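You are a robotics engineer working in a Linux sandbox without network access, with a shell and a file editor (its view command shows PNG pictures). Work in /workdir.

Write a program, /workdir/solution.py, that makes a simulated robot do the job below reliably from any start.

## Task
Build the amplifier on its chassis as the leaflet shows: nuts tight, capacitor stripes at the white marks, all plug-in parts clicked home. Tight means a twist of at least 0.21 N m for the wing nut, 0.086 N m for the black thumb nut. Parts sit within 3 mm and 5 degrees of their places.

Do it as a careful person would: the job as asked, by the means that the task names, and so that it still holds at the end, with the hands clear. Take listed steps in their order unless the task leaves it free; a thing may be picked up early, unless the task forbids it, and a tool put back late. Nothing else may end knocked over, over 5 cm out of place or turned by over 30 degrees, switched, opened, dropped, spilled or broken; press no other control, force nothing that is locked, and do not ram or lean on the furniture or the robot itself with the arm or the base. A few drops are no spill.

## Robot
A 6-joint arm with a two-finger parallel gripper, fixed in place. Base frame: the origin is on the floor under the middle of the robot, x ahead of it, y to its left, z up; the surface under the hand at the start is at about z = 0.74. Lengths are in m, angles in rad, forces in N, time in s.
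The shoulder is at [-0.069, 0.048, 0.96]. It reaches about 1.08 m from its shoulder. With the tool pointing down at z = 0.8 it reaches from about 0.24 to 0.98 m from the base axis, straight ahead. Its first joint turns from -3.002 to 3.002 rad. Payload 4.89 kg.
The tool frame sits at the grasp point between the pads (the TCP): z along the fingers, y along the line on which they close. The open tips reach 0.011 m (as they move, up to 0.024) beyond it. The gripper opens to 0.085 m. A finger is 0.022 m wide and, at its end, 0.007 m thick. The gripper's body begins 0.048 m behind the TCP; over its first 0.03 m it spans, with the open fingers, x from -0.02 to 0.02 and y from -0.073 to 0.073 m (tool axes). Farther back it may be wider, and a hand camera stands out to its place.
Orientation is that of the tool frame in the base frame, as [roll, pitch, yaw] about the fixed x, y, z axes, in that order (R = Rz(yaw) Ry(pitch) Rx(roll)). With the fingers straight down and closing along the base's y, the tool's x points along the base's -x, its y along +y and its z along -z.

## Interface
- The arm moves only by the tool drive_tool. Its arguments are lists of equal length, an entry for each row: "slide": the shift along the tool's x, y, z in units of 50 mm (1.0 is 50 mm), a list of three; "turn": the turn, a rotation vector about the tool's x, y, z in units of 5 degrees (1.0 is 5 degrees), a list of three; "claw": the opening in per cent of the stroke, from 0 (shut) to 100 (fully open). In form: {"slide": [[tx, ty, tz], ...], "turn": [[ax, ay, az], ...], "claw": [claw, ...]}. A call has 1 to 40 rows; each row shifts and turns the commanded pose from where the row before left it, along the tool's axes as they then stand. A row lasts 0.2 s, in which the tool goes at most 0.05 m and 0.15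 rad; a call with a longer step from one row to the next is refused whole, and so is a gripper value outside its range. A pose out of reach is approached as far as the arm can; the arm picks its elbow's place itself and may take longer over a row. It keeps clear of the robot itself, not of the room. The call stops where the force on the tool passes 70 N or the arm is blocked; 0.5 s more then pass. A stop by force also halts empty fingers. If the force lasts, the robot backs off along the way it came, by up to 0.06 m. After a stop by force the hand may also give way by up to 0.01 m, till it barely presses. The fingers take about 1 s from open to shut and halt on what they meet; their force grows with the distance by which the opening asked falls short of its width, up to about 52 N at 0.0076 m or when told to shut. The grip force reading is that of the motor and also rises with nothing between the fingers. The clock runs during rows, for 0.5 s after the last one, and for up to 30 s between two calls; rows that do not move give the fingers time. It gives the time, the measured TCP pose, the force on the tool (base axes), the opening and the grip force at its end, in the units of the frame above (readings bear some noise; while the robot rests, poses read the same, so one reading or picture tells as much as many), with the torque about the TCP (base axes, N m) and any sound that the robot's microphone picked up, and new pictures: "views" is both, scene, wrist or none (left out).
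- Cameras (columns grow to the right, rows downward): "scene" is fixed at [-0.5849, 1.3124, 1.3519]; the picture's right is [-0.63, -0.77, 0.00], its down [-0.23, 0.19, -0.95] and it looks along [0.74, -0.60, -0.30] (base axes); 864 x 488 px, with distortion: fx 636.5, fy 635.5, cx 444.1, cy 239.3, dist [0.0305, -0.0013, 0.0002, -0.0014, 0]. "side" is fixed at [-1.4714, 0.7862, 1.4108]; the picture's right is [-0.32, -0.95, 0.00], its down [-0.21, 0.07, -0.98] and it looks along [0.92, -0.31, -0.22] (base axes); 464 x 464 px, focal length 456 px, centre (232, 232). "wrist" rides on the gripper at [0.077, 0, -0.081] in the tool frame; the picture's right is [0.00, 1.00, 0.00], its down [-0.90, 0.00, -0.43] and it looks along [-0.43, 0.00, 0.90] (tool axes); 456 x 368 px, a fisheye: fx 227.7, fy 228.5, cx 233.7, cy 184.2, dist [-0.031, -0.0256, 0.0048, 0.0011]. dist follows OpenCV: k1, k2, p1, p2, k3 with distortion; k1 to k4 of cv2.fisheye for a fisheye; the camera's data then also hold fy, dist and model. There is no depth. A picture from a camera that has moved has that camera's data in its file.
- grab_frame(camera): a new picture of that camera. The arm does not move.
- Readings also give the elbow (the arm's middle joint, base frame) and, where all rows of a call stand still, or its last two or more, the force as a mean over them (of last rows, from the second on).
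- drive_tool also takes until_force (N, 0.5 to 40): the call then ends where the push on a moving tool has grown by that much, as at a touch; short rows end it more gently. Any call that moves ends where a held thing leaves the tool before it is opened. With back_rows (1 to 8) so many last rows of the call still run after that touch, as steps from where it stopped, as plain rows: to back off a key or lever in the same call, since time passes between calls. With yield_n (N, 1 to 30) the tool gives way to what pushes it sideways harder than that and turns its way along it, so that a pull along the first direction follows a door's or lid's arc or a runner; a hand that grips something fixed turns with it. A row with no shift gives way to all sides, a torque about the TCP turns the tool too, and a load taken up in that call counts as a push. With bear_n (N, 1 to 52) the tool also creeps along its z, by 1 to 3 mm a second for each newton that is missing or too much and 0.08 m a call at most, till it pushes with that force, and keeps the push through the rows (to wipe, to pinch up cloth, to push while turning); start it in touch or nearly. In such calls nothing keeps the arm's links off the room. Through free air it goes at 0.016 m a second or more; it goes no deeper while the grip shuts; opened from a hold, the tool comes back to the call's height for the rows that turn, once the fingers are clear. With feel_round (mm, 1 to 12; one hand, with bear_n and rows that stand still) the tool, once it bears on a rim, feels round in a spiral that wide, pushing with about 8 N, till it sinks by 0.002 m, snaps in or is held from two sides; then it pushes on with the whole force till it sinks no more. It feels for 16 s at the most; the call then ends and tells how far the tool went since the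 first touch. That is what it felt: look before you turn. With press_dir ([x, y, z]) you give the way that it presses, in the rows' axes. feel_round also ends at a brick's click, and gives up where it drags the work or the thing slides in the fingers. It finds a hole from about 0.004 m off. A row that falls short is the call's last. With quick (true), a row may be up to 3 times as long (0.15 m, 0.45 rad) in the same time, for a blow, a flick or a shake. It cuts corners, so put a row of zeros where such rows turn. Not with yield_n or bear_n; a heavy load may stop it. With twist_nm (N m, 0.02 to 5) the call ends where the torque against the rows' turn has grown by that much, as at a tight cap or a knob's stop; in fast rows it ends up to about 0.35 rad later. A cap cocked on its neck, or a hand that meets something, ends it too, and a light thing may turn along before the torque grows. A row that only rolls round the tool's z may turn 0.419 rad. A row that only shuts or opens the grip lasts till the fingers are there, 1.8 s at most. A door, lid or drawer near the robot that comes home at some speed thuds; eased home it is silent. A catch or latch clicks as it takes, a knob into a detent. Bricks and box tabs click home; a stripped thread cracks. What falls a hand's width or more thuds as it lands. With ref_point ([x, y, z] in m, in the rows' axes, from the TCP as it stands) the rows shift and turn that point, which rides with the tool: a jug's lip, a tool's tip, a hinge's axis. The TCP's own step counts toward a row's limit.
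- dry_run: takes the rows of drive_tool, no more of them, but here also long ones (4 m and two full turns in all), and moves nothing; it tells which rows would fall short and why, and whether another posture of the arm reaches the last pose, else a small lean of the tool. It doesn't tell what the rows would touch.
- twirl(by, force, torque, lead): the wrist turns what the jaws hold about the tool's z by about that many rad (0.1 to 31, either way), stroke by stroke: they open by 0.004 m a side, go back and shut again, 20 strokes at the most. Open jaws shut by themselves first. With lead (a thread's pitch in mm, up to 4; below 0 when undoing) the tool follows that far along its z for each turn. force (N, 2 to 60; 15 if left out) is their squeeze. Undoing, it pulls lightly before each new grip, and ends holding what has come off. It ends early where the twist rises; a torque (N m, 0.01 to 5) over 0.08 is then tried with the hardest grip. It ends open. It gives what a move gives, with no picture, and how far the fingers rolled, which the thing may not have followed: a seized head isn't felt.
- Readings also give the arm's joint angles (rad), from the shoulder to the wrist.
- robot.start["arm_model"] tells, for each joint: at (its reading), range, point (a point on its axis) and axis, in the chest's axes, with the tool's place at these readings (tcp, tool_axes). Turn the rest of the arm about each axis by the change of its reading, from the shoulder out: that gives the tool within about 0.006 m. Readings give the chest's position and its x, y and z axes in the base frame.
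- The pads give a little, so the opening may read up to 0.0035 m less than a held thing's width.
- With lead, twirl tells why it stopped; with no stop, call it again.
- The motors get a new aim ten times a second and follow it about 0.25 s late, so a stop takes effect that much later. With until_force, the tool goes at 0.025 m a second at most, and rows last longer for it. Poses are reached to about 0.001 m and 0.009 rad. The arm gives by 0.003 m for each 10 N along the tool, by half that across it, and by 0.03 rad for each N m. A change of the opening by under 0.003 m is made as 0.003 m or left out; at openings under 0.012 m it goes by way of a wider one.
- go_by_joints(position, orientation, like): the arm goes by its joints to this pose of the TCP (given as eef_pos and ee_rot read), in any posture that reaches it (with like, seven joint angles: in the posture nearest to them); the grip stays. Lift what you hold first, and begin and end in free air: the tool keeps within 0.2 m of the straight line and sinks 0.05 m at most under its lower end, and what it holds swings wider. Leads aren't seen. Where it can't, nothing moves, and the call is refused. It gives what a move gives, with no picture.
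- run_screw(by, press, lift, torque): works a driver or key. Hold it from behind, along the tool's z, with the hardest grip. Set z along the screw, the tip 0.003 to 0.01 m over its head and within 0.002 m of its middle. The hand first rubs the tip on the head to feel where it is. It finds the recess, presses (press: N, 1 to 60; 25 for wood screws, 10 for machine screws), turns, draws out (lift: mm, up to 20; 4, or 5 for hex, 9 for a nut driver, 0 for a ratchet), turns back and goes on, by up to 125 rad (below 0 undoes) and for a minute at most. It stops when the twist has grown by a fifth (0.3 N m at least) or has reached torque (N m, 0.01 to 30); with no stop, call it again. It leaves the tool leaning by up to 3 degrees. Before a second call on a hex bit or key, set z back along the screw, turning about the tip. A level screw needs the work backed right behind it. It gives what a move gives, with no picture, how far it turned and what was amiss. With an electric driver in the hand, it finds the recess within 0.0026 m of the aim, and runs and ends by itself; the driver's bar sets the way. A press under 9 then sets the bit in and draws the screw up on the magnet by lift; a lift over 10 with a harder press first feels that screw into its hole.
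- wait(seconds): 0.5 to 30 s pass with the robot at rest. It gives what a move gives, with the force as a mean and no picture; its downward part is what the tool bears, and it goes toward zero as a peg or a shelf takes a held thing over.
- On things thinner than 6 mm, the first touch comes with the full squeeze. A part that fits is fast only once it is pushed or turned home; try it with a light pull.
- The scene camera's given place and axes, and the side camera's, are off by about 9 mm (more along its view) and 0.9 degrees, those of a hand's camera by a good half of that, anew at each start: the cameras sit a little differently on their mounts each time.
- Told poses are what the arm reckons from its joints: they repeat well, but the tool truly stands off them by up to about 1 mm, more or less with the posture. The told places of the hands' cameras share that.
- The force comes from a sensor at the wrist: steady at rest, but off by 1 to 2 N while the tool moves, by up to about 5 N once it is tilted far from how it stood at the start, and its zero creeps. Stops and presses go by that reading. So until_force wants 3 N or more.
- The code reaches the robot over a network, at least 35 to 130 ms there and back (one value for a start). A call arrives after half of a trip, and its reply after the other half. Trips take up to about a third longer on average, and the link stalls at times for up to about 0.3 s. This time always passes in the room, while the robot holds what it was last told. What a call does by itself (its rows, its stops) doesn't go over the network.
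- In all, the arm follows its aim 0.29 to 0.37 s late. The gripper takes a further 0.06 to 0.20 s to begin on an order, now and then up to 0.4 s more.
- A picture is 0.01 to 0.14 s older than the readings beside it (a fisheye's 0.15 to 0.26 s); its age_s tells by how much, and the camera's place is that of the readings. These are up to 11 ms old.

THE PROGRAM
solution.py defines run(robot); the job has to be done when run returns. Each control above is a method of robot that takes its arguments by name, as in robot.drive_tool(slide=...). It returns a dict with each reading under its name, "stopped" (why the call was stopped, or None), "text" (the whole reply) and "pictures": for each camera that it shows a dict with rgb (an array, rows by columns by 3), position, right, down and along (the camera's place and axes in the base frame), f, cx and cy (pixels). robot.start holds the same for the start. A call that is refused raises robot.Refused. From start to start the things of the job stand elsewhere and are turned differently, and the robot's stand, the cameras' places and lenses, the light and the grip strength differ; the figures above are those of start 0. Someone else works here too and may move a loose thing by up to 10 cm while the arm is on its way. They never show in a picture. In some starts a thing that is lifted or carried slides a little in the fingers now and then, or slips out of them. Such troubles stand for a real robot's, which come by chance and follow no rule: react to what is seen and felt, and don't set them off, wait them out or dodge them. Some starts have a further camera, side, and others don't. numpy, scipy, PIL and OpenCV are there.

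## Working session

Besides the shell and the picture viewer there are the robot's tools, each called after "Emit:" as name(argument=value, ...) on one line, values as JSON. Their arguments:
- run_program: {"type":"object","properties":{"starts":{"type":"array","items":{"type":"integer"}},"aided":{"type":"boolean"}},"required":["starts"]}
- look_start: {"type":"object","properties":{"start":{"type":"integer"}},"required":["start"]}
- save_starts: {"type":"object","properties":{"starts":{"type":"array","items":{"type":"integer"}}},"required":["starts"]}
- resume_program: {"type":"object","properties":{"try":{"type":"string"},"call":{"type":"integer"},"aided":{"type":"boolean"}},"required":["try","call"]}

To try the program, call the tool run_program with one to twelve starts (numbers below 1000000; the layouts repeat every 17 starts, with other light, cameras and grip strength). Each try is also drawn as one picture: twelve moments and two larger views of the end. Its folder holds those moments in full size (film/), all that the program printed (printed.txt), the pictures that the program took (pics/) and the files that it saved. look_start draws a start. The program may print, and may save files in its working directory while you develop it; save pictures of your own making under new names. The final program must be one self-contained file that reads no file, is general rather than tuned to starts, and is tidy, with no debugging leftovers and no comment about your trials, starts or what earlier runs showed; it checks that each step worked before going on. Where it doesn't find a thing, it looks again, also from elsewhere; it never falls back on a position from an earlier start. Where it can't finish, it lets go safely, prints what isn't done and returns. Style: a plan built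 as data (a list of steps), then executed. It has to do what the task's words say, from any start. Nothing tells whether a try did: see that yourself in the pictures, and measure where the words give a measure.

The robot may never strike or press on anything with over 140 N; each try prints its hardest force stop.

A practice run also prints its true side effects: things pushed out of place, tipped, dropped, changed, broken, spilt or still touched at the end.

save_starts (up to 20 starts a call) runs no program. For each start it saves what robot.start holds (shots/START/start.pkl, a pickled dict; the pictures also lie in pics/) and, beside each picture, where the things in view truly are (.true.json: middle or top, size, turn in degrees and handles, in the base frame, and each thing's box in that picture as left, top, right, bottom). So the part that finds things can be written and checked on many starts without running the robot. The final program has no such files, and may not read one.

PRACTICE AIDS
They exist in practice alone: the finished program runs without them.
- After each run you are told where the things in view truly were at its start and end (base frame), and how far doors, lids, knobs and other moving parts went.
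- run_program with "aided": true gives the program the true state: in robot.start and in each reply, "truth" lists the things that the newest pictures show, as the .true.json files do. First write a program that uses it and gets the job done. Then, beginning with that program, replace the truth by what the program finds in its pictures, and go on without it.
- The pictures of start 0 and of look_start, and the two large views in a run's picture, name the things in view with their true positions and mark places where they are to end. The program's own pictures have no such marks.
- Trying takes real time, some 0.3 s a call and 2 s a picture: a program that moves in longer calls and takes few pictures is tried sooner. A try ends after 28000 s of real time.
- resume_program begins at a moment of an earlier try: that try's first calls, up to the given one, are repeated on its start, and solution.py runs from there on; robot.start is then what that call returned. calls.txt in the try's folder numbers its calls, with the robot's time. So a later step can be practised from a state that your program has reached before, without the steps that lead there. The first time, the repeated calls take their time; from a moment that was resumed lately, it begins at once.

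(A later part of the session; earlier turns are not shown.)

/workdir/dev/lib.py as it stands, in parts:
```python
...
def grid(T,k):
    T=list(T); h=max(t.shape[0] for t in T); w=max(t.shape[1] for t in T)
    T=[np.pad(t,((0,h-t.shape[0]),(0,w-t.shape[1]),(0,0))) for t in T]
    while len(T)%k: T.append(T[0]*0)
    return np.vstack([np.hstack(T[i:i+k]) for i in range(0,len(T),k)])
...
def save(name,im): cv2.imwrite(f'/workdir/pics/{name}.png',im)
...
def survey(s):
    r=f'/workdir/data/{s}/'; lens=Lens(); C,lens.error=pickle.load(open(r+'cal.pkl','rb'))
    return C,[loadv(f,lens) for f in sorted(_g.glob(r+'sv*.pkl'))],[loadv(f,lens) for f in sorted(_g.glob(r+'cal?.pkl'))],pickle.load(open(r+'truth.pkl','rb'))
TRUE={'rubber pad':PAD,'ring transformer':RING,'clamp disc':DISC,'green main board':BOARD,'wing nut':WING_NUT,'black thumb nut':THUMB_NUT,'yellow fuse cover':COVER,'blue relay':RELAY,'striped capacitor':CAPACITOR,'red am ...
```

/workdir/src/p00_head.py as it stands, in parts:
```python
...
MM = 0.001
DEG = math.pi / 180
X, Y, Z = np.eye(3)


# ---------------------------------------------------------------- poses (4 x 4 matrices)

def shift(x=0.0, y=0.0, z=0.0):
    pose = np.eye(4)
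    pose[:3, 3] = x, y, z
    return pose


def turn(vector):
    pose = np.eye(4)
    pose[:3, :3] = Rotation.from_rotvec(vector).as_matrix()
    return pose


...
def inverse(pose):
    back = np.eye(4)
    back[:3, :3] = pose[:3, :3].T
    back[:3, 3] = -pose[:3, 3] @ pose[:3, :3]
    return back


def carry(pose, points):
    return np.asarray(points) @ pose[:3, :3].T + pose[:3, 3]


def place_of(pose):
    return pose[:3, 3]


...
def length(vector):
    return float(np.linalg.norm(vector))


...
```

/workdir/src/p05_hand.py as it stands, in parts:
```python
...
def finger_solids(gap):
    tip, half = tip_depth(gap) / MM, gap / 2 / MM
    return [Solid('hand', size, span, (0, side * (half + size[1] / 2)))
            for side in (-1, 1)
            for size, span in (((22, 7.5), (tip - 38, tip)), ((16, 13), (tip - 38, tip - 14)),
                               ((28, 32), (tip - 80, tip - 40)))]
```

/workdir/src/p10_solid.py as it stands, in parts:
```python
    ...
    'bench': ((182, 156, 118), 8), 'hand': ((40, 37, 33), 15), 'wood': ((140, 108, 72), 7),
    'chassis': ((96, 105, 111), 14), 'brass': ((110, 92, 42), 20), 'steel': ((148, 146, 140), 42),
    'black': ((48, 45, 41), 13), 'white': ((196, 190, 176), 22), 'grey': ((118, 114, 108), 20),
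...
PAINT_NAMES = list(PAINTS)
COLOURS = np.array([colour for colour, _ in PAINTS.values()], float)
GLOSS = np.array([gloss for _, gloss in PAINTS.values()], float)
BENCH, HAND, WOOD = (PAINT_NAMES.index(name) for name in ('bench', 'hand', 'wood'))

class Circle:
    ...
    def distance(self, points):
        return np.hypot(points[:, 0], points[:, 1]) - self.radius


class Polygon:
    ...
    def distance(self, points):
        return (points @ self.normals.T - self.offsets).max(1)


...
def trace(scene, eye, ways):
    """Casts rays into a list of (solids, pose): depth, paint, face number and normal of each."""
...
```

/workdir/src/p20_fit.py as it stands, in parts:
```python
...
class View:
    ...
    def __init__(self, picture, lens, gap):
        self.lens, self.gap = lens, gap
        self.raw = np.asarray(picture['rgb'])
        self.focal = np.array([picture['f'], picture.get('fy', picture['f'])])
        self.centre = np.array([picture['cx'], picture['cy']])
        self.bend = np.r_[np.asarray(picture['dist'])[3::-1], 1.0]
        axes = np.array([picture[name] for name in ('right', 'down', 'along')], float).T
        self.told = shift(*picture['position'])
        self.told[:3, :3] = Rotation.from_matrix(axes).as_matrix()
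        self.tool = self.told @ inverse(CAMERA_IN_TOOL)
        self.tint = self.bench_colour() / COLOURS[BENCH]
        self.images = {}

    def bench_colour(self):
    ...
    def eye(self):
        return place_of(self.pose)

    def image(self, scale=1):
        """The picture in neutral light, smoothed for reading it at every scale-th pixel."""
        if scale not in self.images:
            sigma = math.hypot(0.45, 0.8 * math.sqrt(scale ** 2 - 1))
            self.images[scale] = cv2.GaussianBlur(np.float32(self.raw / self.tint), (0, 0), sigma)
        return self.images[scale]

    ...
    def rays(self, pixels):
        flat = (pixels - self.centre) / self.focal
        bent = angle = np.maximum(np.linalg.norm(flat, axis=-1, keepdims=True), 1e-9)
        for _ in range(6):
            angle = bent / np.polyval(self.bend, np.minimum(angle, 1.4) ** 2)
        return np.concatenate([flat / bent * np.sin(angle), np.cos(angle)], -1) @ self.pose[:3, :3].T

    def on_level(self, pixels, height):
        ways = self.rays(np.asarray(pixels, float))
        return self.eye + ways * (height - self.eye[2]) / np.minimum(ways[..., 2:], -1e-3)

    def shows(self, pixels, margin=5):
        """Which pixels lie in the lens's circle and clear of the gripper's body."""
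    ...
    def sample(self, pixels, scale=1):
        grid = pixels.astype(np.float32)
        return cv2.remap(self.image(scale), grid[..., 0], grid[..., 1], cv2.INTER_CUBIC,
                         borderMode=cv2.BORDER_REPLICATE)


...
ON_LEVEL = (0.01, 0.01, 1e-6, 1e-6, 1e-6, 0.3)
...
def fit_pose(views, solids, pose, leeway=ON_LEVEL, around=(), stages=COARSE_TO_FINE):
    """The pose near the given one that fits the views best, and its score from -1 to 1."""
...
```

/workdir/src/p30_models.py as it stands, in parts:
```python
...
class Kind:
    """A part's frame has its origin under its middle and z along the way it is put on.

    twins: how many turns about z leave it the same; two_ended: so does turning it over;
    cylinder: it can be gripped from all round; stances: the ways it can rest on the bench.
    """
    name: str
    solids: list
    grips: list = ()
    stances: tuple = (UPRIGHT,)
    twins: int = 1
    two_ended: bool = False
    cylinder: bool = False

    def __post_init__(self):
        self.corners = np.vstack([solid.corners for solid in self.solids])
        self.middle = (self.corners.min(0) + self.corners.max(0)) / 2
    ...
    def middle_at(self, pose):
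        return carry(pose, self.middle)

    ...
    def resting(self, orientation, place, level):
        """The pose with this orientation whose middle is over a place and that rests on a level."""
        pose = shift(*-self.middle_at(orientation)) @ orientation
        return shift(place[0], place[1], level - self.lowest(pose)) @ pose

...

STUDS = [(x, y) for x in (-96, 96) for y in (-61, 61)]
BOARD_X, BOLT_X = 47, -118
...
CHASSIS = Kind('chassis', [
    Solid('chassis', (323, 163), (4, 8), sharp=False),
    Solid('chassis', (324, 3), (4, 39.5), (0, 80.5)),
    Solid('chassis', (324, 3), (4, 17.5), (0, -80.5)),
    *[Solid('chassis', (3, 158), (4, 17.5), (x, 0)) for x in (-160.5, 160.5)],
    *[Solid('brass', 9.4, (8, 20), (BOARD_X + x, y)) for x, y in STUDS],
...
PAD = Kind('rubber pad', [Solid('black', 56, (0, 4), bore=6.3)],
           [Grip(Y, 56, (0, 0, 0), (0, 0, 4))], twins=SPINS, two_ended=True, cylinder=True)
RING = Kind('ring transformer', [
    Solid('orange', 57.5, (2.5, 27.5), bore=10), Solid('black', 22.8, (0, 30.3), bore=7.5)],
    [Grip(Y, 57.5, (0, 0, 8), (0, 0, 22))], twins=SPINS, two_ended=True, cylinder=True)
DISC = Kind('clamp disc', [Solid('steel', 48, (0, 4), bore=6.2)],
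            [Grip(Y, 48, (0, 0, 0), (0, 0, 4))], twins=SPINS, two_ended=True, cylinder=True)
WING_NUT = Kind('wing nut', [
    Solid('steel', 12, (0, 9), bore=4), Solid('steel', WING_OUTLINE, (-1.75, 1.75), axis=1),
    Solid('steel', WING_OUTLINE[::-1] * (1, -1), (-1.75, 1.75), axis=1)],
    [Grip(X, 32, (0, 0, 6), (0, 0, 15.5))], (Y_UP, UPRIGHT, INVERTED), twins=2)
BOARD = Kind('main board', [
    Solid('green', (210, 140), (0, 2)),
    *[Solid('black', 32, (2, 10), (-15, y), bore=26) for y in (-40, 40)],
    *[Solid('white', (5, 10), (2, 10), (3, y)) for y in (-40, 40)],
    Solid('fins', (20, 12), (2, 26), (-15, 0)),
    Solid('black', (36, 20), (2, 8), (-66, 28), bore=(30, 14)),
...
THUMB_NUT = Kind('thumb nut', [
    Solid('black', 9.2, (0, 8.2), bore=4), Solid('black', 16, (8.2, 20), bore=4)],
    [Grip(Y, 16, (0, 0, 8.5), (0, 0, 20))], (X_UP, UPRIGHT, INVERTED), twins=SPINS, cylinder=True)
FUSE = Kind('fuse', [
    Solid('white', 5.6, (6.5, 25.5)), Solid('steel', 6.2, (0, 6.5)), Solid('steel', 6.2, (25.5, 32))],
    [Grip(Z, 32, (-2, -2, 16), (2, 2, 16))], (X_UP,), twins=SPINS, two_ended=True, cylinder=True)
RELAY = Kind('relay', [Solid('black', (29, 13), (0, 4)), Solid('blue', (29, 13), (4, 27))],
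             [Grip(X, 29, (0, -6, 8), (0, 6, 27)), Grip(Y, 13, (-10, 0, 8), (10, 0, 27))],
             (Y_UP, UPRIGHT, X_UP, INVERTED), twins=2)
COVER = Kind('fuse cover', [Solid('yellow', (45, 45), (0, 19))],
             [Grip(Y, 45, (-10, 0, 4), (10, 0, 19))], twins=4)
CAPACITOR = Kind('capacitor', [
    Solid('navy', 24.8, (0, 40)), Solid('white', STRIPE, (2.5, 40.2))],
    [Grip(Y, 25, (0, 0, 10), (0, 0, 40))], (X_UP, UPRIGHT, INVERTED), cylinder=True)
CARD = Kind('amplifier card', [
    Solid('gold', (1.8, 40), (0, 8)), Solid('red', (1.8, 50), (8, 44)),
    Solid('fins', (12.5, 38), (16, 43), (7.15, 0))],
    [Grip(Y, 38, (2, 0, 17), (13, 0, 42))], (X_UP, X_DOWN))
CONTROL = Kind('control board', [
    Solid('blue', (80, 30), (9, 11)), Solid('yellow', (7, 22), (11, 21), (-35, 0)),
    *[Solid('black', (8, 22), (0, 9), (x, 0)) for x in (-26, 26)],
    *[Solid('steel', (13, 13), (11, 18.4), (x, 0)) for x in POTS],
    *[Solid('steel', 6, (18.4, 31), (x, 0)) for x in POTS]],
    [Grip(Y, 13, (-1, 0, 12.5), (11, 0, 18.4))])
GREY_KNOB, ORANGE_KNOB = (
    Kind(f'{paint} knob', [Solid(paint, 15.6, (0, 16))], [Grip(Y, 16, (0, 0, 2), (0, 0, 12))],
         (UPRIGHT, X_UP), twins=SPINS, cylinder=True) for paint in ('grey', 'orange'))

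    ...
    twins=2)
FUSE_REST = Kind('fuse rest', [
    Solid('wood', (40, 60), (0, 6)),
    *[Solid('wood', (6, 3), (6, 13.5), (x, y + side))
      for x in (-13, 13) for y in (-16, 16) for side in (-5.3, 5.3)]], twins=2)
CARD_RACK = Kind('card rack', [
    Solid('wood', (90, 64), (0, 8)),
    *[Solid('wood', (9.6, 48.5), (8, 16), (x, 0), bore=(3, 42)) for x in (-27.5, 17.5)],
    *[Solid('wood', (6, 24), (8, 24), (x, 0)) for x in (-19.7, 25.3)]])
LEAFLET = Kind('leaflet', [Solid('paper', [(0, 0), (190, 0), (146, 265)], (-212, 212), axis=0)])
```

View /workdir/pics/a.png

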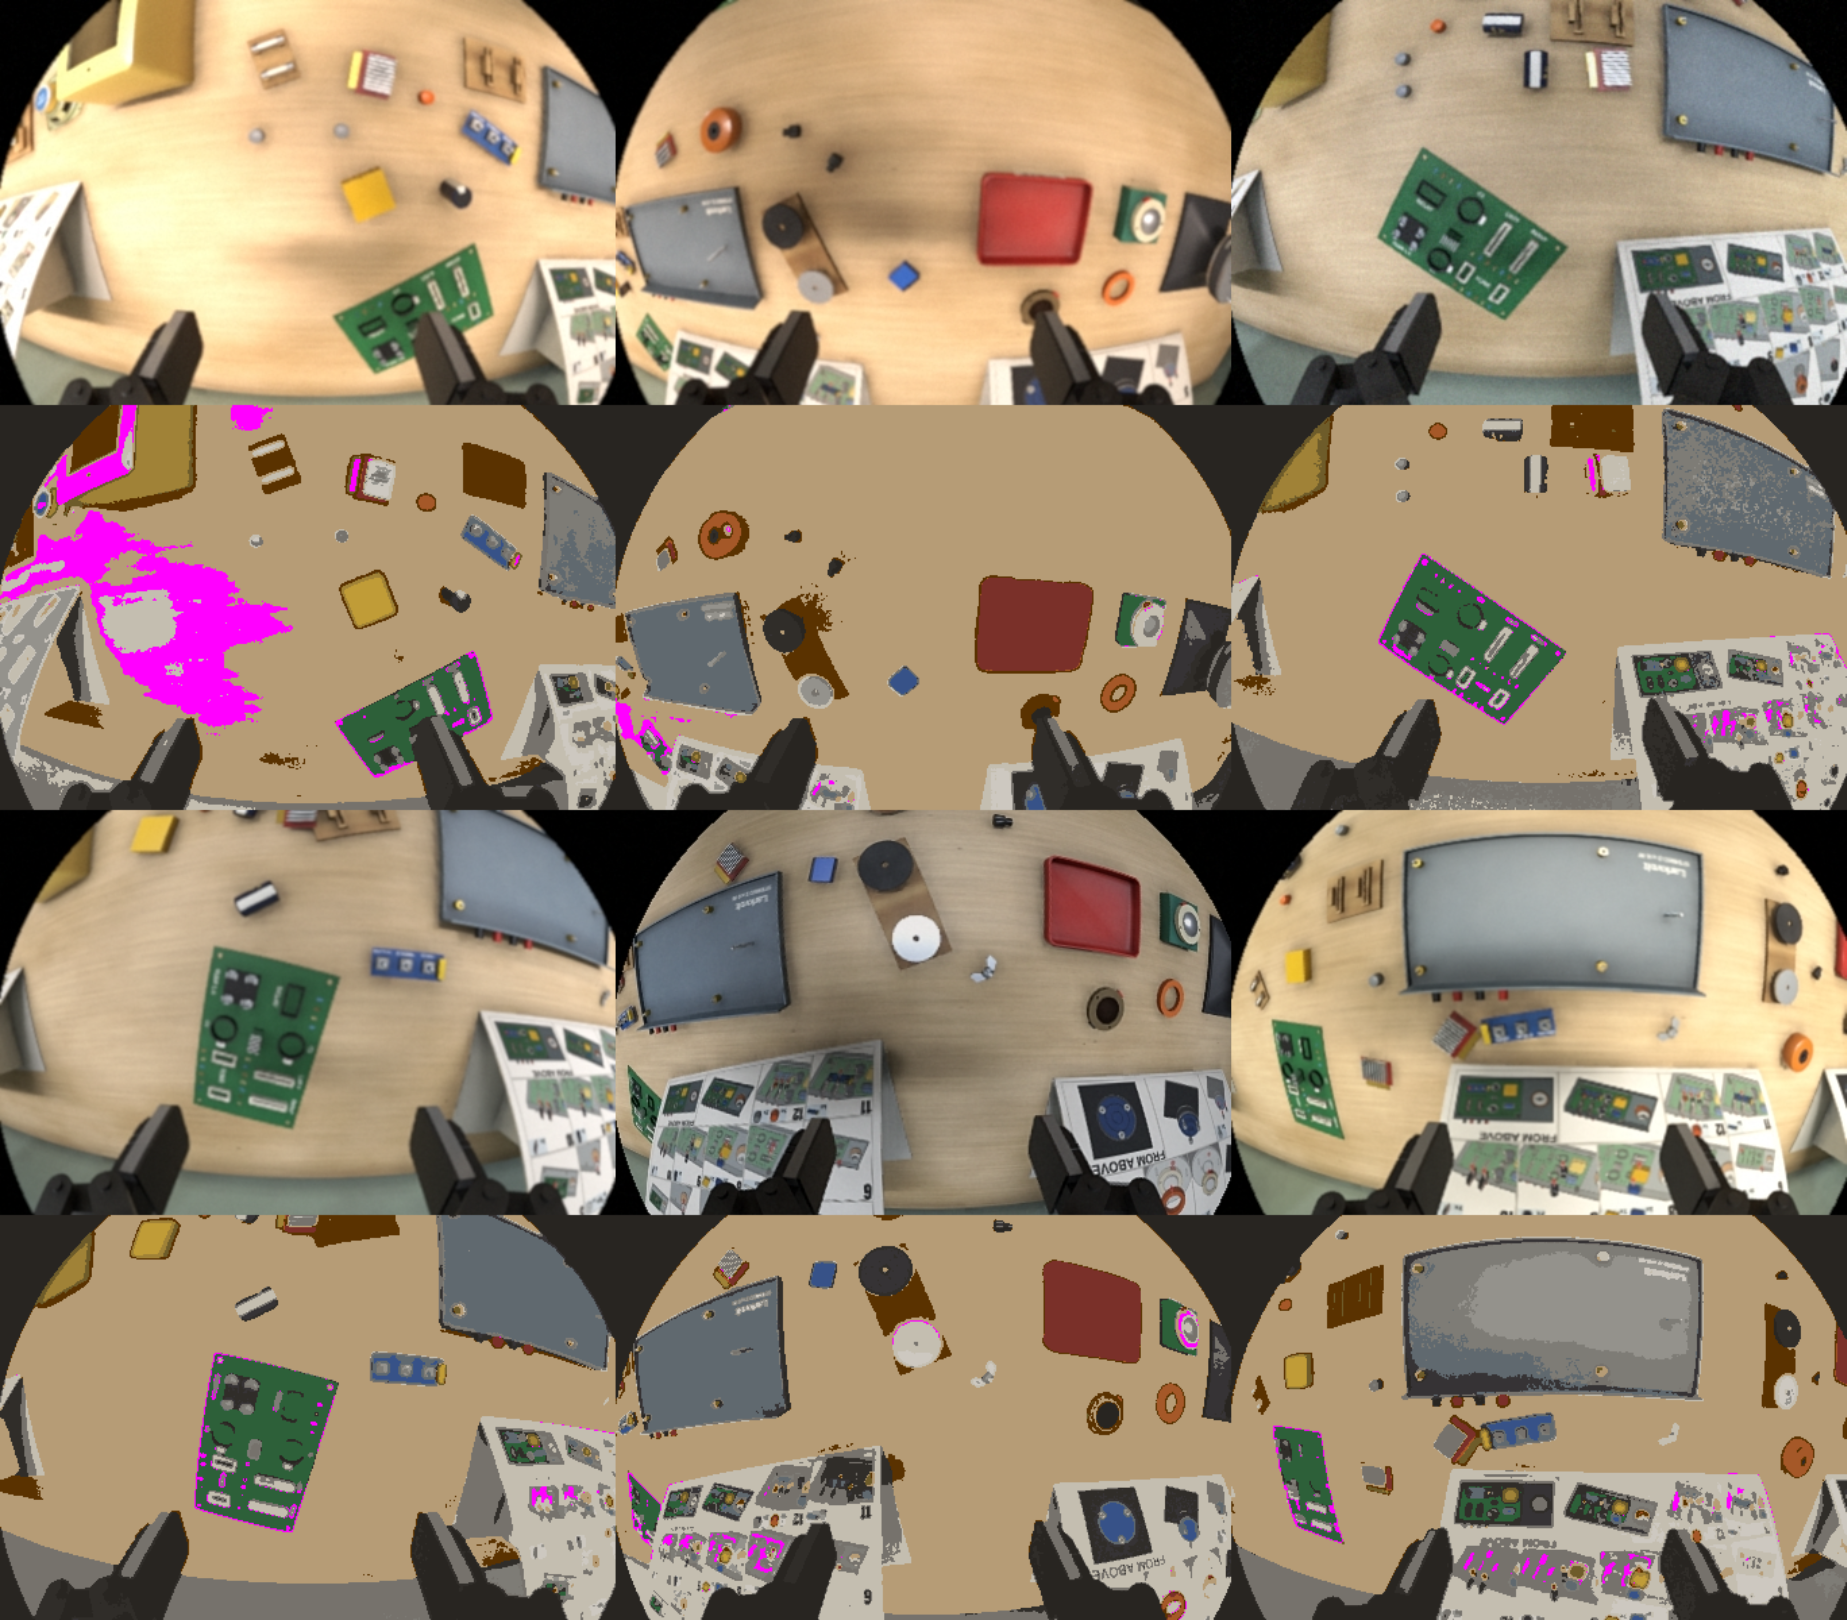

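```bash
cd /workdir && cat > src/p50_find.py <<'E'
# ---------------------------------------------------------------- telling paints apart

def likelihoods(view, colours):
    """The log-likelihood of every paint (last axis) for a view's colours, over an unknown one's."""
    result = np.empty(colours.shape[:-1] + (len(COLOURS),), np.float32)
    burnt_out = (colours * view.tint > 247) @ [1, 2, 4]
    for pattern in np.unique(burnt_out):
        where = burnt_out == pattern
        some, doubt = colours[where], np.diag([4.5 + 14 * (pattern >> k & 1) for k in range(3)]) ** 2
        for k, colour in enumerate(0.9 * COLOURS):
            cover = 0.27 ** 2 * np.outer(colour, colour) + GLOSS[k] ** 2 + doubt
            misfit = (((some - colour) @ np.linalg.inv(cover)) * (some - colour)).sum(-1)
            result[where, k] = 13 - 4.5 * np.log1p(misfit / 6) - 0.5 * np.linalg.slogdet(cover)[1]
    return result


def likeliest_paints(view):
    """For every pixel its paint's number; -1 for an unknown one, HAND where nothing shows."""
    if view.paints is None:
        odds = likelihoods(view, view.image())
        view.paints = np.where(odds.max(-1) > -0.5, odds.argmax(-1), -1)
        view.paints[view.paints == HAND] = BLACK
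        pixels = np.mgrid[:odds.shape[1], :odds.shape[0]].T
        fingers = trace([(finger_solids(view.gap), view.tool)], view.eye,
                        view.rays(pixels[::2, ::2].reshape(-1, 2)))[1] == HAND
        fingers = cv2.resize(np.uint8(fingers.reshape(pixels[::2, ::2].shape[:2])), odds.shape[1::-1])
        view.paints[~view.shows(pixels) | (cv2.dilate(fingers, np.ones((19, 19))) > 0)] = HAND
    return view.paints


def paints_at(view, points):
    paints = likeliest_paints(view)
    pixels = np.clip(np.rint(view.pixels(points)).astype(int), 0, np.array(paints.shape[::-1]) - 1)
    return paints[pixels[..., 1], pixels[..., 0]]


def paint_numbers(names):
    return [PAINT_NAMES.index(name) for name in names.split()]


# ---------------------------------------------------------------- recognising parts

class Window:
    """The pixels of a view around a point, in which a thing of some radius is sought."""

    def __init__(self, view, point, radius, reach, around=()):
        self.view = view
        per_metre = view.focal[0] / length(point - view.eye)
        self.step = max(0.8, radius * per_metre / (18 if radius < 0.1 else 36))
        self.reach = int(reach * per_metre / self.step + 1)
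        half = int(1.1 * radius * per_metre / self.step + 4) + self.reach
        pixels = view.pixels(point) + self.step * np.mgrid[-half:half + 1, -half:half + 1].T
        inner = (slice(self.reach, -self.reach),) * 2
        ways = view.rays(pixels)
        self.ways = ways[inner]
        hand = (finger_solids(view.gap), view.tool)
        behind = trace([hand, *around], view.eye, ways.reshape(-1, 3))[1].reshape(ways.shape[:2])
        shown = view.shows(pixels, 2) & (cv2.dilate(np.uint8(behind == HAND), np.ones((3, 3))) == 0)
        odds = likelihoods(view, view.sample(pixels, 1 if self.step < 2 else 2))
        self.paints = 1 / (1 + np.exp(np.maximum(odds.max(-1, keepdims=True), 0) - odds - 2))
        self.ground = np.maximum(np.take_along_axis(self.paints, behind[..., None], -1)[..., 0],
                                 self.paints[..., [BENCH, WOOD]].max(-1))
        self.paints[~shown], self.ground[~shown] = 0.4, 0.7
        self.bare = np.float32(behind == BENCH)

    def match(self, kind, pose):
        """How alike the kind looks here, from 0 to 1, and the pose slid to where it does most."""
        depth, paint, _, _ = trace([(kind.solids, pose)], self.view.eye, self.ways.reshape(-1, 3))
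        paint = np.where(np.isfinite(depth), paint, -1).reshape(self.ways.shape[:2])
        body = np.uint8(paint >= 0)
        if not body.any():
            return 0.0, pose

        def mean(picture, mask):
            return cv2.matchTemplate(np.ascontiguousarray(picture), np.float32(mask / mask.sum()),
                                     cv2.TM_CCORR)

        masks = {k: paint == k for k in np.unique(paint) if k >= 0}
        weights = {k: mask.sum() ** 0.6 for k, mask in masks.items()}
        inside = sum(weights[k] * mean(self.paints[..., k], mask) for k, mask in masks.items())
        own = self.paints[..., list(masks)].max(-1)
        outside = mean(np.maximum(self.ground * (1 - 0.6 * own * self.bare), 0.6 * (1 - own)),
                       cv2.dilate(body, np.ones((7, 7))) > body)
        scores = inside / sum(weights.values()) * outside
        cell = np.array(np.unravel_index(scores.argmax(), scores.shape))
        middle = kind.middle_at(pose)
        there = self.view.pixels(middle) + (cell[::-1] - self.reach) * self.step
        return float(scores.max()), shift(*self.view.on_level(there, middle[2]) - middle) @ pose


def orientations(kind, stances):
    """A kind's orientations on a level, as far as they look different."""
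    for stance in stances:
        twins = kind.twins if abs(stance[2, 2]) > 0.9 else 1 + kind.two_ended
        for yaw in np.arange(0, 360 / twins, 15):
            yield turn(yaw * DEG * Z) @ stance


def recognise(views, kind, point, level, reach, around=(), stances=None):
    """The score and pose of a kind that rests on a level, about where the first view sees a point.

    The first view proposes poses, and all views judge them.
    """
    view = views[0]
    window = Window(view, point, kind.radius, reach, around)
    found = []
    for orientation in orientations(kind, stances or kind.stances):
        height = kind.middle_at(kind.resting(orientation, point, level))[2]
        place = view.on_level(view.pixels(point), height)
        found.append(window.match(kind, kind.resting(orientation, place, level)))
    found.sort(key=lambda match: -match[0])
    others = [Window(other, kind.middle_at(found[0][1]), 1.2 * kind.radius, 2 * MM, around)
              for other in views[1:]]
    return max(((np.mean([score] + [other.match(kind, pose)[0] for other in others]), pose)
                for score, pose in found[:12]), key=lambda match: match[0])


def best_views(views, point, count):
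    """The nearest views that show a point well."""
    ring = point + 0.012 * np.array([X, -X, Y, -Y])
    good = [view for view in views if (paints_at(view, ring) != HAND).all()]
    return sorted(good, key=lambda view: length(view.eye - point))[:count]


def patches(view, kind, level):
    """The middles of a view's patches that have a kind's colours and could be of its size."""
    mask = np.isin(likeliest_paints(view), paint_numbers(kind.colours))
    _, _, stats, centres = cv2.connectedComponentsWithStats(np.uint8(mask))
    for (*_, wide, high, area), centre in zip(stats[1:], centres[1:]):
        point = view.on_level(centre, level + kind.middle[2])
        far = length(point - view.eye)
        across = 2 * kind.radius * view.focal[0] / far
        if (view.eye[2] - level > 0.6 * far and area > max(6, 0.04 * across ** 2)
                and max(wide, high) < 1.4 * across + 4):
            yield point


def sightings(views, kind, level, wanted, around=()):
    """Scores and poses, best first, of what looks like a kind at the points that are wanted."""
    tried, found = [], []
    for point, view in sorted(((point, view) for view in views for point in patches(view, kind, level)
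                               if wanted(point)), key=lambda pair: length(pair[0] - pair[1].eye)):
        if all(length((point - other)[:2]) > 0.7 * kind.radius + 0.004 for other in tried):
            tried.append(point)
            judges = [view] + [other for other in best_views(views, point, 3) if other is not view]
            found.append(recognise(judges[:3], kind, point, level, 0.5 * kind.radius, around))
    return sorted(found, key=lambda match: -match[0])


# ---------------------------------------------------------------- big things, seen from above

def level_cells(frame, low, high, pitch):
    xs, ys = (np.arange(a, b, pitch) for a, b in zip(low, high))
    return carry(frame, np.stack([*np.meshgrid(xs, ys), np.zeros((len(ys), len(xs)))], -1))


def best_oblong(filled, bare, pitch, half, yaws, open_back=False):
    """The score, cell and yaw of the oblong that is best filled and has a bare rim round it."""
    reach = int((length(half) + 0.03) / pitch)
    offsets = np.mgrid[-reach:reach + 1, -reach:reach + 1].T * pitch
    found = []
    for yaw in yaws:
        local = offsets @ turn(yaw * Z)[:2, :2]
        beyond = (np.abs(local) - half).max(-1)
        rim = (beyond > 0.003) & (beyond < 0.025) & (local[..., 1] < (half[1] if open_back else 1))
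        inside, rim = np.float32((beyond < 0) / (beyond < 0).sum()), np.float32(rim / rim.sum())
        score = (cv2.filter2D(np.float32(filled), -1, inside - rim)
                 * np.minimum(1, 2 * cv2.filter2D(np.float32(bare), -1, rim)))
        found.append((score.max(), np.unravel_index(score.argmax(), score.shape), yaw))
    return max(found)


def chassis_guess(view):
    """Where a view shows a blue-grey oblong of the chassis's size with wood round it, or None."""
    cells = level_cells(shift(*view.eye[:2], BENCH_HEIGHT + 0.012), (-0.65, -0.65), (0.65, 0.65), 0.005)
    paints = paints_at(view, cells)
    score, cell, yaw = best_oblong(np.isin(paints, paint_numbers('chassis grey steel navy blue fins')),
                                   paints == BENCH, 0.005, (0.162, 0.082), np.arange(60) * 3 * DEG)
    return shift(*cells[cell][:2], BENCH_HEIGHT) @ turn(yaw * Z) if score > 0.45 else None


def fit_chassis(view, guess):
    stages = ((4, 5), (3, 4), (2, 3))
    return max((fit_pose([view], CHASSIS.solids, guess @ turn(yaw * Z), (0.03, 0.03) + ON_LEVEL[2:],
                         (), stages) for yaw in (0, math.pi)), key=lambda fit: fit[1])


class Relief:
    """How high unknown things may stand on the bench: all space that no view shows to be empty."""

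    LOW, HIGH, PITCH = np.array([-0.85, -0.5]), np.array([0.9, 0.65]), 0.005

    def __init__(self, views, frame):
        self.frame = frame
        self.cells = level_cells(frame, self.LOW, self.HIGH, self.PITCH)
        self.bare = np.any([paints_at(view, self.cells) == BENCH for view in views], axis=0)
        wide = cv2.morphologyEx(np.uint8(self.bare), cv2.MORPH_OPEN, np.ones((9, 9)))
        self.bench = cv2.fillConvexPoly(0 * wide, cv2.convexHull(cv2.findNonZero(wide)), 1) > 0
        standing = cv2.morphologyEx(np.uint8(self.bench & ~self.bare), cv2.MORPH_OPEN, np.ones((3, 3))) > 0
        self.heights = np.zeros(standing.shape, np.float32)
        for height in np.arange(0.01, 0.31, 0.01):
            self.heights[standing] = height
            points = self.cells[standing] + height * Z
            standing[standing] = ~np.any([paints_at(view, points) == BENCH for view in views], axis=0)

    def leaflet(self):
        """The pose of the leaflet that stands behind the frame's origin, or None."""
        score, cell, yaw = best_oblong(self.heights > 0.05, self.bare, self.PITCH, (0.212, 0.04),
                                       np.arange(-40, 41, 1.5) * DEG, open_back=True)
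        pose = self.frame @ turn(yaw * Z)
        pose[:3, 3] = self.cells[cell]
        return pose @ shift(0, -0.04, 0) if score > 0.65 else None

    def leave_out(self, kind, pose, margin):
        """Forgets what stands where a thing with its own model does."""
        corners = np.int32(np.rint(self.index(carry(pose, kind.corners))))
        mask = cv2.fillConvexPoly(np.zeros(self.heights.shape, np.uint8), cv2.convexHull(corners), 1)
        self.heights[cv2.dilate(mask, np.ones((2 * int(margin / self.PITCH) + 1,) * 2)) > 0] = 0

    def index(self, points):
        return (carry(inverse(self.frame), points)[..., :2] - self.LOW) / self.PITCH

    def at(self, picture, points):
        cells = np.clip(np.rint(self.index(points)).astype(int), 0, np.array(picture.shape[::-1]) - 1)
        return picture[cells[..., 1], cells[..., 0]]
E
python - <<'E'
import re
s=open('/workdir/src/p10_solid.py').read()
s=s.replace("BENCH, HAND, WOOD = (PAINT_NAMES.index(name) for name in ('bench', 'hand', 'wood'))","BENCH, HAND, WOOD, BLACK = (PAINT_NAMES.index(name) for name in ('bench', 'hand', 'wood', 'black'))")
open('/workdir/src/p10_solid.py','w').write(s)
s=open('/workdir/src/p20_fit.py').read()
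s=s.replace("        self.images = {}\n","        self.images, self.paints = {}, None\n")
open('/workdir/src/p20_fit.py','w').write(s)
s=open('/workdir/src/p00_head.py').read()
s=s.replace("X, Y, Z = np.eye(3)\n","X, Y, Z = np.eye(3)\nBENCH_HEIGHT = 0.74\nHIGH = 1.06\n")
open('/workdir/src/p00_head.py','w').write(s)
s=open('/workdir/src/p30_models.py').read()
s=s.replace("    name: str\n    solids","    name: str\n    colours: str\n    solids").replace("    twins: how many","    colours: the paints to look out for; twins: how many")
s=s.replace("STUDS = [(x","DARK, PALE = 'black navy', 'steel grey white fins paper chassis'\nSTUDS = [(x")
for n,c in (('chassis',"'chassis'"),('rubber pad','DARK'),('ring transformer',"'orange red'"),('clamp disc','PALE'),('wing nut','PALE'),('main board',"'green'"),('thumb nut','DARK'),('fuse','PALE'),('relay',"'blue'"),('fuse cover',"'yellow gold'"),('capacitor',"f'{DARK} {PALE}'"),('amplifier card',"f'red gold {PALE}'"),('control board',"'blue'"),('disc rest',"'wood'"),('fuse rest',"'wood'"),('card rack',"'wood'"),('leaflet',"'paper'")):
    s=s.replace(f"Kind('{n}', ",f"Kind('{n}', {c}, ")
s=s.replace("Kind(f'{paint} knob', [","Kind(f'{paint} knob', colours, [").replace("for paint in ('grey', 'orange'))","\n    for paint, colours in (('grey', f'navy {PALE}'), ('orange', 'orange red')))")
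open('/workdir/src/p30_models.py','w').write(s)
E
cat > dev/t_find.py <<'E'
from lib import *
T=[]
KINDS=[(BOARD,1,0),(PAD,1,.02),(DISC,1,.02),(RING,1,0),(COVER,1,0),(CONTROL,1,0),(CARD,2,0),(CAPACITOR,2,0),(RELAY,1,0),(FUSE,2,.0103),(WING_NUT,1,0),(THUMB_NUT,2,0),(ORANGE_KNOB,1,0),(GREY_KNOB,2,0),(CARD_RACK,1,0),(FUSE_REST,1,0)]
for s in map(int,sys.argv[1:]):
    C,V,K,truth=survey(s); V=V+K[:1]; t0=time.time()
    R=Relief(V,C); L=R.leaflet(); known=[(CHASSIS,C)]+([(LEAFLET,L)] if L is not None else [])
    line=f'{s}: relief {time.time()-t0:.1f}s '
    def wanted(p): return R.at(R.bench,p) and length(p[:2]-place_of(C)[:2])<.68 and all(min(q.distance(carry(inverse(P),p)[None]*[1,1,0]+[0,0,.008])[0] for q in k.solids)>.002 for k,P in known)
    for kind,n,lev in KINDS:
        F=sightings(V,kind,.74+lev,wanted,[(k.solids,P) for k,P in known[:1]])
        tr=[np.array(t['centre']) for t in truth if TRUE.get(t['name']) is kind]
        def ok(P): return not tr or min(length((kind.middle_at(P)-c)[:2]) for c in tr)<.008
        good=[f for f in F if ok(f[1])][:n]; bad=[f for f in F if not ok(f[1])] if tr else F[n:]
        line+=f"{kind.name[:4]} {'/'.join('%d'%(100*g[0]) for g in good)}{'!!' if len(good)<n or (bad and bad[0][0]>good[-1][0]) else ''}({int(100*bad[0][0]) if bad else ''}) "
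        known+=[(kind,f[1]) for f in F[:n] if kind not in(PAD,DISC,FUSE)]
    print(line,f'{time.time()-t0:.0f}s',flush=True)
    h0=R.heights.copy()
    for k,P in known: R.leave_out(k,P,.012)
    im=cv2.applyColorMap(np.uint8(R.heights/.3*255),cv2.COLORMAP_JET); im[R.heights==0]=(200,200,200); im[(R.heights==0)&(h0>0)]=(120,120,120); im[~R.bench]=0
    for k,P in known: cv2.polylines(im,[cv2.convexHull(np.int32(np.rint(R.index(carry(P,k.corners)))))],True,(0,0,0))
    cv2.imwrite(f'/workdir/pics/rel{s:02d}.png',im[::-1])
E
cd dev; export OMP_NUM_THREADS=1 OPENBLAS_NUM_THREADS=1; (python t_find.py 0 1 2 3 4 5 6 7 8 > /tmp/o1 2>&1 & python t_find.py 9 10 11 12 13 14 15 16 > /tmp/o2 2>&1; wait); cat /tmp/o1 /tmp/o2; python -c "
from lib import *
save('a',grid([cv2.imread(f) for f in sorted(__import__('glob').glob('/workdir/pics/rel??.png'))],5))"
```

```text
0: relief 2.1s main 60() rubb 67(34) clam 62(38) ring 59(32) fuse 68(27) cont 32(15) ampl 55/54(25) capa 57/57(32) rela !!(15) fuse 57/54(36) wing 54(46) thum 63/54(54) oran 72(20) grey 62/58(33) card 62(43) fuse 53(52)  26s
1: relief 1.9s main 50() rubb 66(24) clam 61(41) ring 56(30) fuse 65(10) cont 42(14) ampl 45/43(29) capa 59/54(34) rela !!(16) fuse 55/53(38) wing 46!!(51) thum 56/56!!(56) oran 16(15) grey 64/63(41) card 33(26) fuse 54(50)  24s
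2: relief 2.0s main 56() rubb 70(32) clam 64(39) ring 56(29) fuse 67(23) cont 33(14) ampl 49/42(32) capa 49/47(35) rela 46(6) fuse 53/53(42) wing 41!!(45) thum 53/48!!(54) oran !!(19) grey 52/45(45) card 50(42) fuse 58(49)  29s
3: relief 1.9s main 58() rubb 68(30) clam 61(39) ring 60(33) fuse 65(30) cont 40(13) ampl 58/57(25) capa 50/48(31) rela 51(11) fuse 53/53(42) wing 59(42) thum 52!!(57) oran 69(19) grey 60!!(36) card 60(42) fuse 57(51)  26s
4: relief 1.8s main 53() rubb 67(27) clam 53(33) ring 59(33) fuse 67(31) cont 40(14) ampl 54/45(24) capa 57/53(32) rela 55(19) fuse 49/48(40) wing 50(42) thum 61/61(52) oran 20(9) grey 66!!(37) card 56(36) fuse 53(52)  19s
5: relief 1.9s main 58() rubb 67(33) clam 61(32) ring 57(32) fuse 65(21) cont 33(14) ampl 55/55(25) capa 58/58(34) rela 54(14) fuse 50/46(43) wing 52(49) thum 62/57(54) oran 70(17) grey 63/63(35) card 58(42) fuse 54(52)  24s
6: relief 1.8s main 51() rubb 68(31) clam 62(40) ring 59(32) fuse 70(25) cont 35(15) ampl 57/56(25) capa 47/42(34) rela 52(16) fuse 60/55(40) wing 49(46) thum 58/54!!(55) oran 70(22) grey 64!!(54) card 56(46) fuse 55(49)  28s
7: relief 2.0s main 61() rubb 68(34) clam 64(41) ring 57(30) fuse 69(9) cont 41(13) ampl 54/54(27) capa 55/52(32) rela 52(12) fuse 52/48!!(48) wing 49(44) thum 56/49!!(53) oran 69(20) grey 59/54(39) card 57(48) fuse 56(49)  26s
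8: relief 2.1s main 60() rubb 70(34) clam 65(43) ring 57(29) fuse 68(25) cont 38(15) ampl 47/44(31) capa 55/51(36) rela 50() fuse 53/53(45) wing 49!!(51) thum 58!!(56) oran 69(17) grey 63/63(47) card 48(40) fuse 57(54)  26s
9: relief 2.1s main 62() rubb 64(30) clam 62(38) ring 59(32) fuse 67(21) cont 37(16) ampl 58/56(26) capa 57/54(34) rela 56() fuse 50/48(40) wing 54(42) thum 63/54!!(54) oran !!(18) grey !!(50) card 57(35) fuse 53(53)  24s
10: relief 1.8s main 48() rubb 70(28) clam 60(36) ring 60(29) fuse 69(28) cont 39(14) ampl 54/49(27) capa 58/55(37) rela 55(14) fuse 49/45(40) wing 50!!(52) thum 59!!(53) oran 70(17) grey 62/56(44) card 57(41) fuse 52(49)  25s
11: relief 2.0s main 60() rubb 67(35) clam 62(34) ring 55(30) fuse 63(27) cont 39(13) ampl 54/52(25) capa 55/53(33) rela 52(14) fuse 54/51(36) wing 38!!(48) thum 51/49!!(56) oran 68(21) grey 53!!(58) card 57(37) fuse 49(48)  25s
12: relief 1.9s main 59() rubb 67(27) clam 63(38) ring 54(32) fuse 64(11) cont 45(14) ampl 57/50(27) capa 51/49(34) rela 55() fuse 48/48(39) wing 53(44) thum 57/52(52) oran 68(26) grey 57/55(48) card 63(40) fuse 53(52)  25s
13: relief 1.8s main 58() rubb 67(25) clam 57(35) ring 60(30) fuse 67(28) cont 43(13) ampl 49/48(25) capa 55/52(34) rela 50(15) fuse 53/51(38) wing 47(44) thum 58/45!!(57) oran 62(17) grey 59/57(38) card 60(41) fuse 57(52)  23s
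14: relief 2.0s main 50() rubb 70(46) clam 61(37) ring 61(30) fuse 57(9) cont 30(14) ampl 56/46(27) capa 54/51(38) rela 53() fuse 56/50(35) wing 49!!(49) thum 55/44!!(55) oran 65(15) grey 64/62(40) card 57(42) fuse 54(48)  22s
15: relief 1.8s main 49() rubb 67(31) clam 62(31) ring 60(29) fuse 53(8) cont 36(13) ampl 52/47(27) capa 53/51(35) rela 52(7) fuse 53/53(42) wing 43!!(48) thum 51/45!!(55) oran 69(20) grey 53!!(43) card 58(47) fuse 59(52)  25s
16: relief 1.9s main 53() rubb 69(32) clam 60(34) ring 58(31) fuse 69(30) cont 36(13) ampl 55/39(26) capa 56/52(39) rela 52(25) fuse 50/49(41) wing 47!!(49) thum 56/43!!(50) oran 66(20) grey 62!!(58) card 59(34) fuse 45(43)  25s
```

View /workdir/pics/a.png

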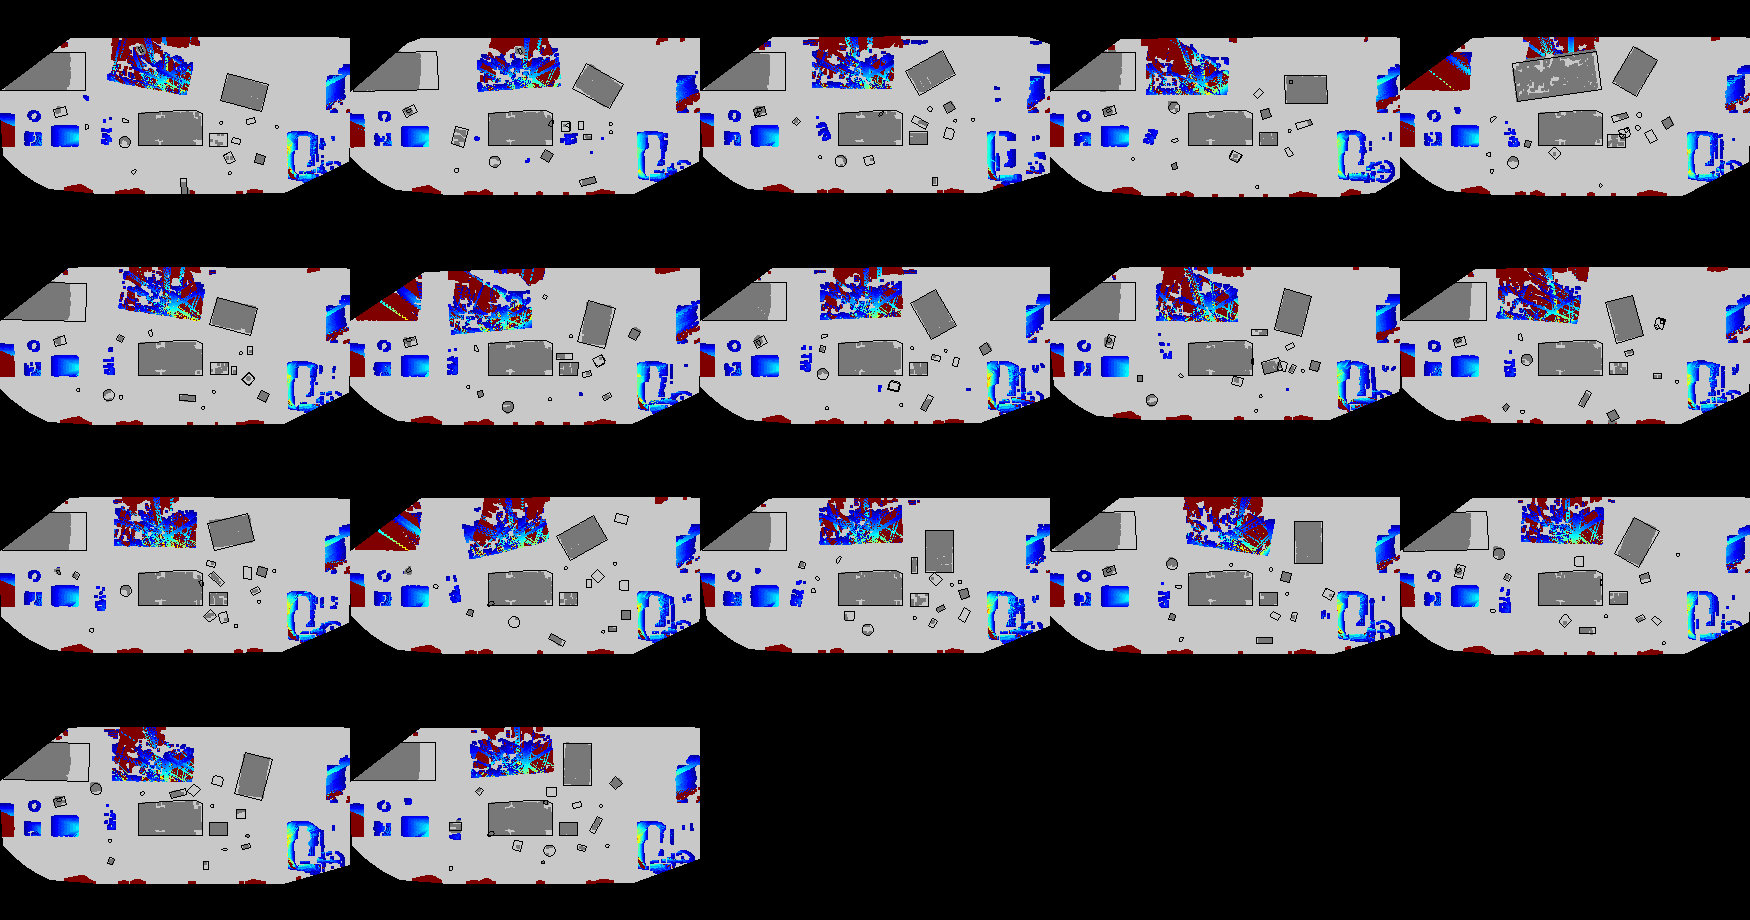

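```bash
cd /workdir && python - <<'E'
s=open('/workdir/src/p50_find.py').read()
s=s.replace("""        view.paints[view.paints == HAND] = BLACK
""","""        view.paints[view.paints == HAND] = BLACK
        bench = cv2.morphologyEx(np.uint8(view.paints == BENCH), cv2.MORPH_OPEN, np.ones((3, 3)))
        _, labels, stats, _ = cv2.connectedComponentsWithStats(bench, connectivity=4)
        view.paints[(view.paints == BENCH) & ((stats[labels, cv2.CC_STAT_AREA] < 1500) | (bench == 0))] = -1
""")
i=s.index("    def __init__(self, views, frame):"); j=s.index("    def leave_out")
s=s[:i]+'''    def __init__(self, views, frame):
        self.frame = frame
        self.cells = level_cells(frame, self.LOW, self.HIGH, self.PITCH)
        paints = np.array([paints_at(view, self.cells) for view in views])
        seen, bare = (paints != HAND).sum(0), (paints == BENCH).sum(0)
        self.bare = bare > 0.2 * seen
        wide = cv2.morphologyEx(np.uint8(self.bare), cv2.MORPH_OPEN, np.ones((9, 9)))
        self.bench = cv2.fillConvexPoly(0 * wide, cv2.convexHull(cv2.findNonZero(wide)), 1) > 0
        covered = np.uint8(self.bench & ~self.bare & (seen > 1))
        standing = cv2.morphologyEx(covered, cv2.MORPH_OPEN, np.ones((3, 3))) > 0
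        self.heights = np.zeros(standing.shape, np.float32)
        for height in np.arange(0.01, 0.31, 0.01):
            self.heights[standing] = height
            paints = np.array([paints_at(view, self.cells[standing] + height * Z) for view in views])
            standing[standing] = (paints == BENCH).sum(0) < np.clip((paints != HAND).sum(0) / 3, 1, 2)

    def leaflet(self):
        """The pose of the leaflet that stands behind the frame's origin, or None."""
        behind = np.abs(carry(inverse(self.frame), self.cells)[..., 0]) < 0.45
        score, cell, yaw = best_oblong((self.heights > 0) & behind, self.bare, self.PITCH,
                                       (0.212, 0.07), np.arange(-40, 41, 1.5) * DEG, open_back=True)
        pose = self.frame @ turn(yaw * Z)
        pose[:3, 3] = self.cells[cell]
        return pose @ shift(0, -0.07, 0) if score > 0.65 else None

'''+s[j:]
open('/workdir/src/p50_find.py','w').write(s)
E
cat > dev/t_find.py <<'E'
from lib import *
BIG=[(BOARD,1,0),(PAD,1,.02),(DISC,1,.02),(RING,1,0),(COVER,1,0),(CONTROL,1,0),(CARD,2,0),(CAPACITOR,2,0),(CARD_RACK,1,0)]
SMALL=[(RELAY,1,0),(FUSE,2,.0103),(WING_NUT,1,0),(THUMB_NUT,2,0),(ORANGE_KNOB,1,0),(GREY_KNOB,2,0)]
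for s in map(int,sys.argv[1:]):
    C,V,K,truth=survey(s); V=V+K[:1]; t0=time.time()
    R=Relief(V,C); L=R.leaflet(); known=[(CHASSIS,C)]+([(LEAFLET,L)] if L is not None else [])
    line=f'{s}: '; h0=R.heights.copy()
    def clear(p,known,m=.002):
        for k,P in known:
            if cv2.pointPolygonTest(cv2.convexHull(np.float32(carry(P,k.corners)[:,:2])),tuple(p[:2]),True)>-m: return False
        return True
    def wanted(p): return R.at(R.bench,p) and length(p[:2]-place_of(C)[:2])<.62 and clear(p,[q for q in known if q[0] is not CARD_RACK])
    for group in [[b] for b in BIG]+[SMALL]:
        F=sorted([(sc,kind,P) for kind,n,lev in group for sc,P in sightings(V,kind,.74+lev,wanted,[(CHASSIS.solids,C)])],key=lambda f:-f[0])
        taken=[]
        for sc,kind,P in F:
            if clear(kind.middle_at(P),[(k,p) for _,k,p in taken],.004) and wanted(kind.middle_at(P)): taken.append((sc,kind,P))
        for kind,n,lev in group:
            F=[(sc,P) for sc,k,P in taken if k is kind]
            tr=[np.array(t['centre']) for t in truth if TRUE.get(t['name']) is kind]
            def ok(P): return not tr or min(length((kind.middle_at(P)-c)[:2]) for c in tr)<.008
            good=[f for f in F if ok(f[1])][:n]; bad=[f for f in F if not ok(f[1])] if tr else F[n:]
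            if len(good)<len(tr) or (bad and good and bad[0][0]>good[-1][0]-.08 and len(tr) in (0,n)):
                line+=f"{kind.name[:6]} {'/'.join('%d'%(100*g[0]) for g in good)}({(int(100*bad[0][0]),carry(inverse(C),place_of(bad[0][1]))[:2].round(2).tolist()) if bad else ''}) "
            known+=[(kind,f[1]) for f in F[:n]]
    print(line,f'{time.time()-t0:.0f}s',flush=True)
    for k,P in known: R.leave_out(k,P,.012)
    im=cv2.applyColorMap(np.uint8(R.heights/.3*255),cv2.COLORMAP_JET); im[R.heights==0]=(200,200,200); im[(R.heights==0)&(h0>0)]=(120,120,120); im[~R.bench]=0
    for k,P in known: cv2.polylines(im,[cv2.convexHull(np.int32(np.rint(R.index(carry(P,k.corners)))))],True,(0,0,0))
    cv2.imwrite(f'/workdir/pics/rel{s:02d}.png',im[::-1])
E
cat > dev/par.sh <<'E'
cd /workdir/dev; export OMP_NUM_THREADS=1 OPENBLAS_NUM_THREADS=1
python $1 0 1 2 3 4 5 6 7 8 > /tmp/o1 2>&1 & python $1 9 10 11 12 13 14 15 16 > /tmp/o2 2>&1; wait; cat /tmp/o1 /tmp/o2
E
bash dev/par.sh t_find.py; cd dev; python -c "
from lib import *
save('a',grid([cv2.imread(f) for f in sorted(__import__('glob').glob('/workdir/pics/rel??.png'))],5))"
```

```text
0: thumb  63/54((54, [-0.56, 0.07]))  11s
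1: thumb  56/56((56, [-0.57, 0.09]))  11s
2: card r 50((42, [-0.57, 0.1])) wing n ((31, [0.57, 0.2])) thumb  53/48((54, [-0.56, 0.09])) grey k 52/45((45, [-0.23, 0.14]))  14s
3: thumb  56/52((57, [-0.57, 0.09]))  10s
4:  12s
5: thumb  62/57((54, [-0.56, 0.07]))  11s
6: thumb  58/54((55, [-0.57, 0.09]))  11s
7: thumb  56/49((53, [-0.55, 0.07]))  11s
8: card r 48((40, [-0.35, 0.41])) thumb  61/52((56, [-0.56, 0.09]))  10s
9: thumb  63/54((54, [-0.57, 0.09]))  9s
10: fuse 49/45((40, [0.16, -0.02])) thumb  62/59((53, [-0.56, 0.08]))  11s
11: wing n () thumb  51/49((56, [-0.57, 0.09]))  11s
12: thumb  57/52((52, [-0.57, 0.09]))  11s
13: thumb  58/45((57, [-0.57, 0.09]))  10s
14: thumb  55/44((55, [-0.57, 0.09]))  10s
15: thumb  51/45((55, [-0.57, 0.09]))  10s
16: thumb  56/43((56, [-0.57, 0.09]))  11s
```

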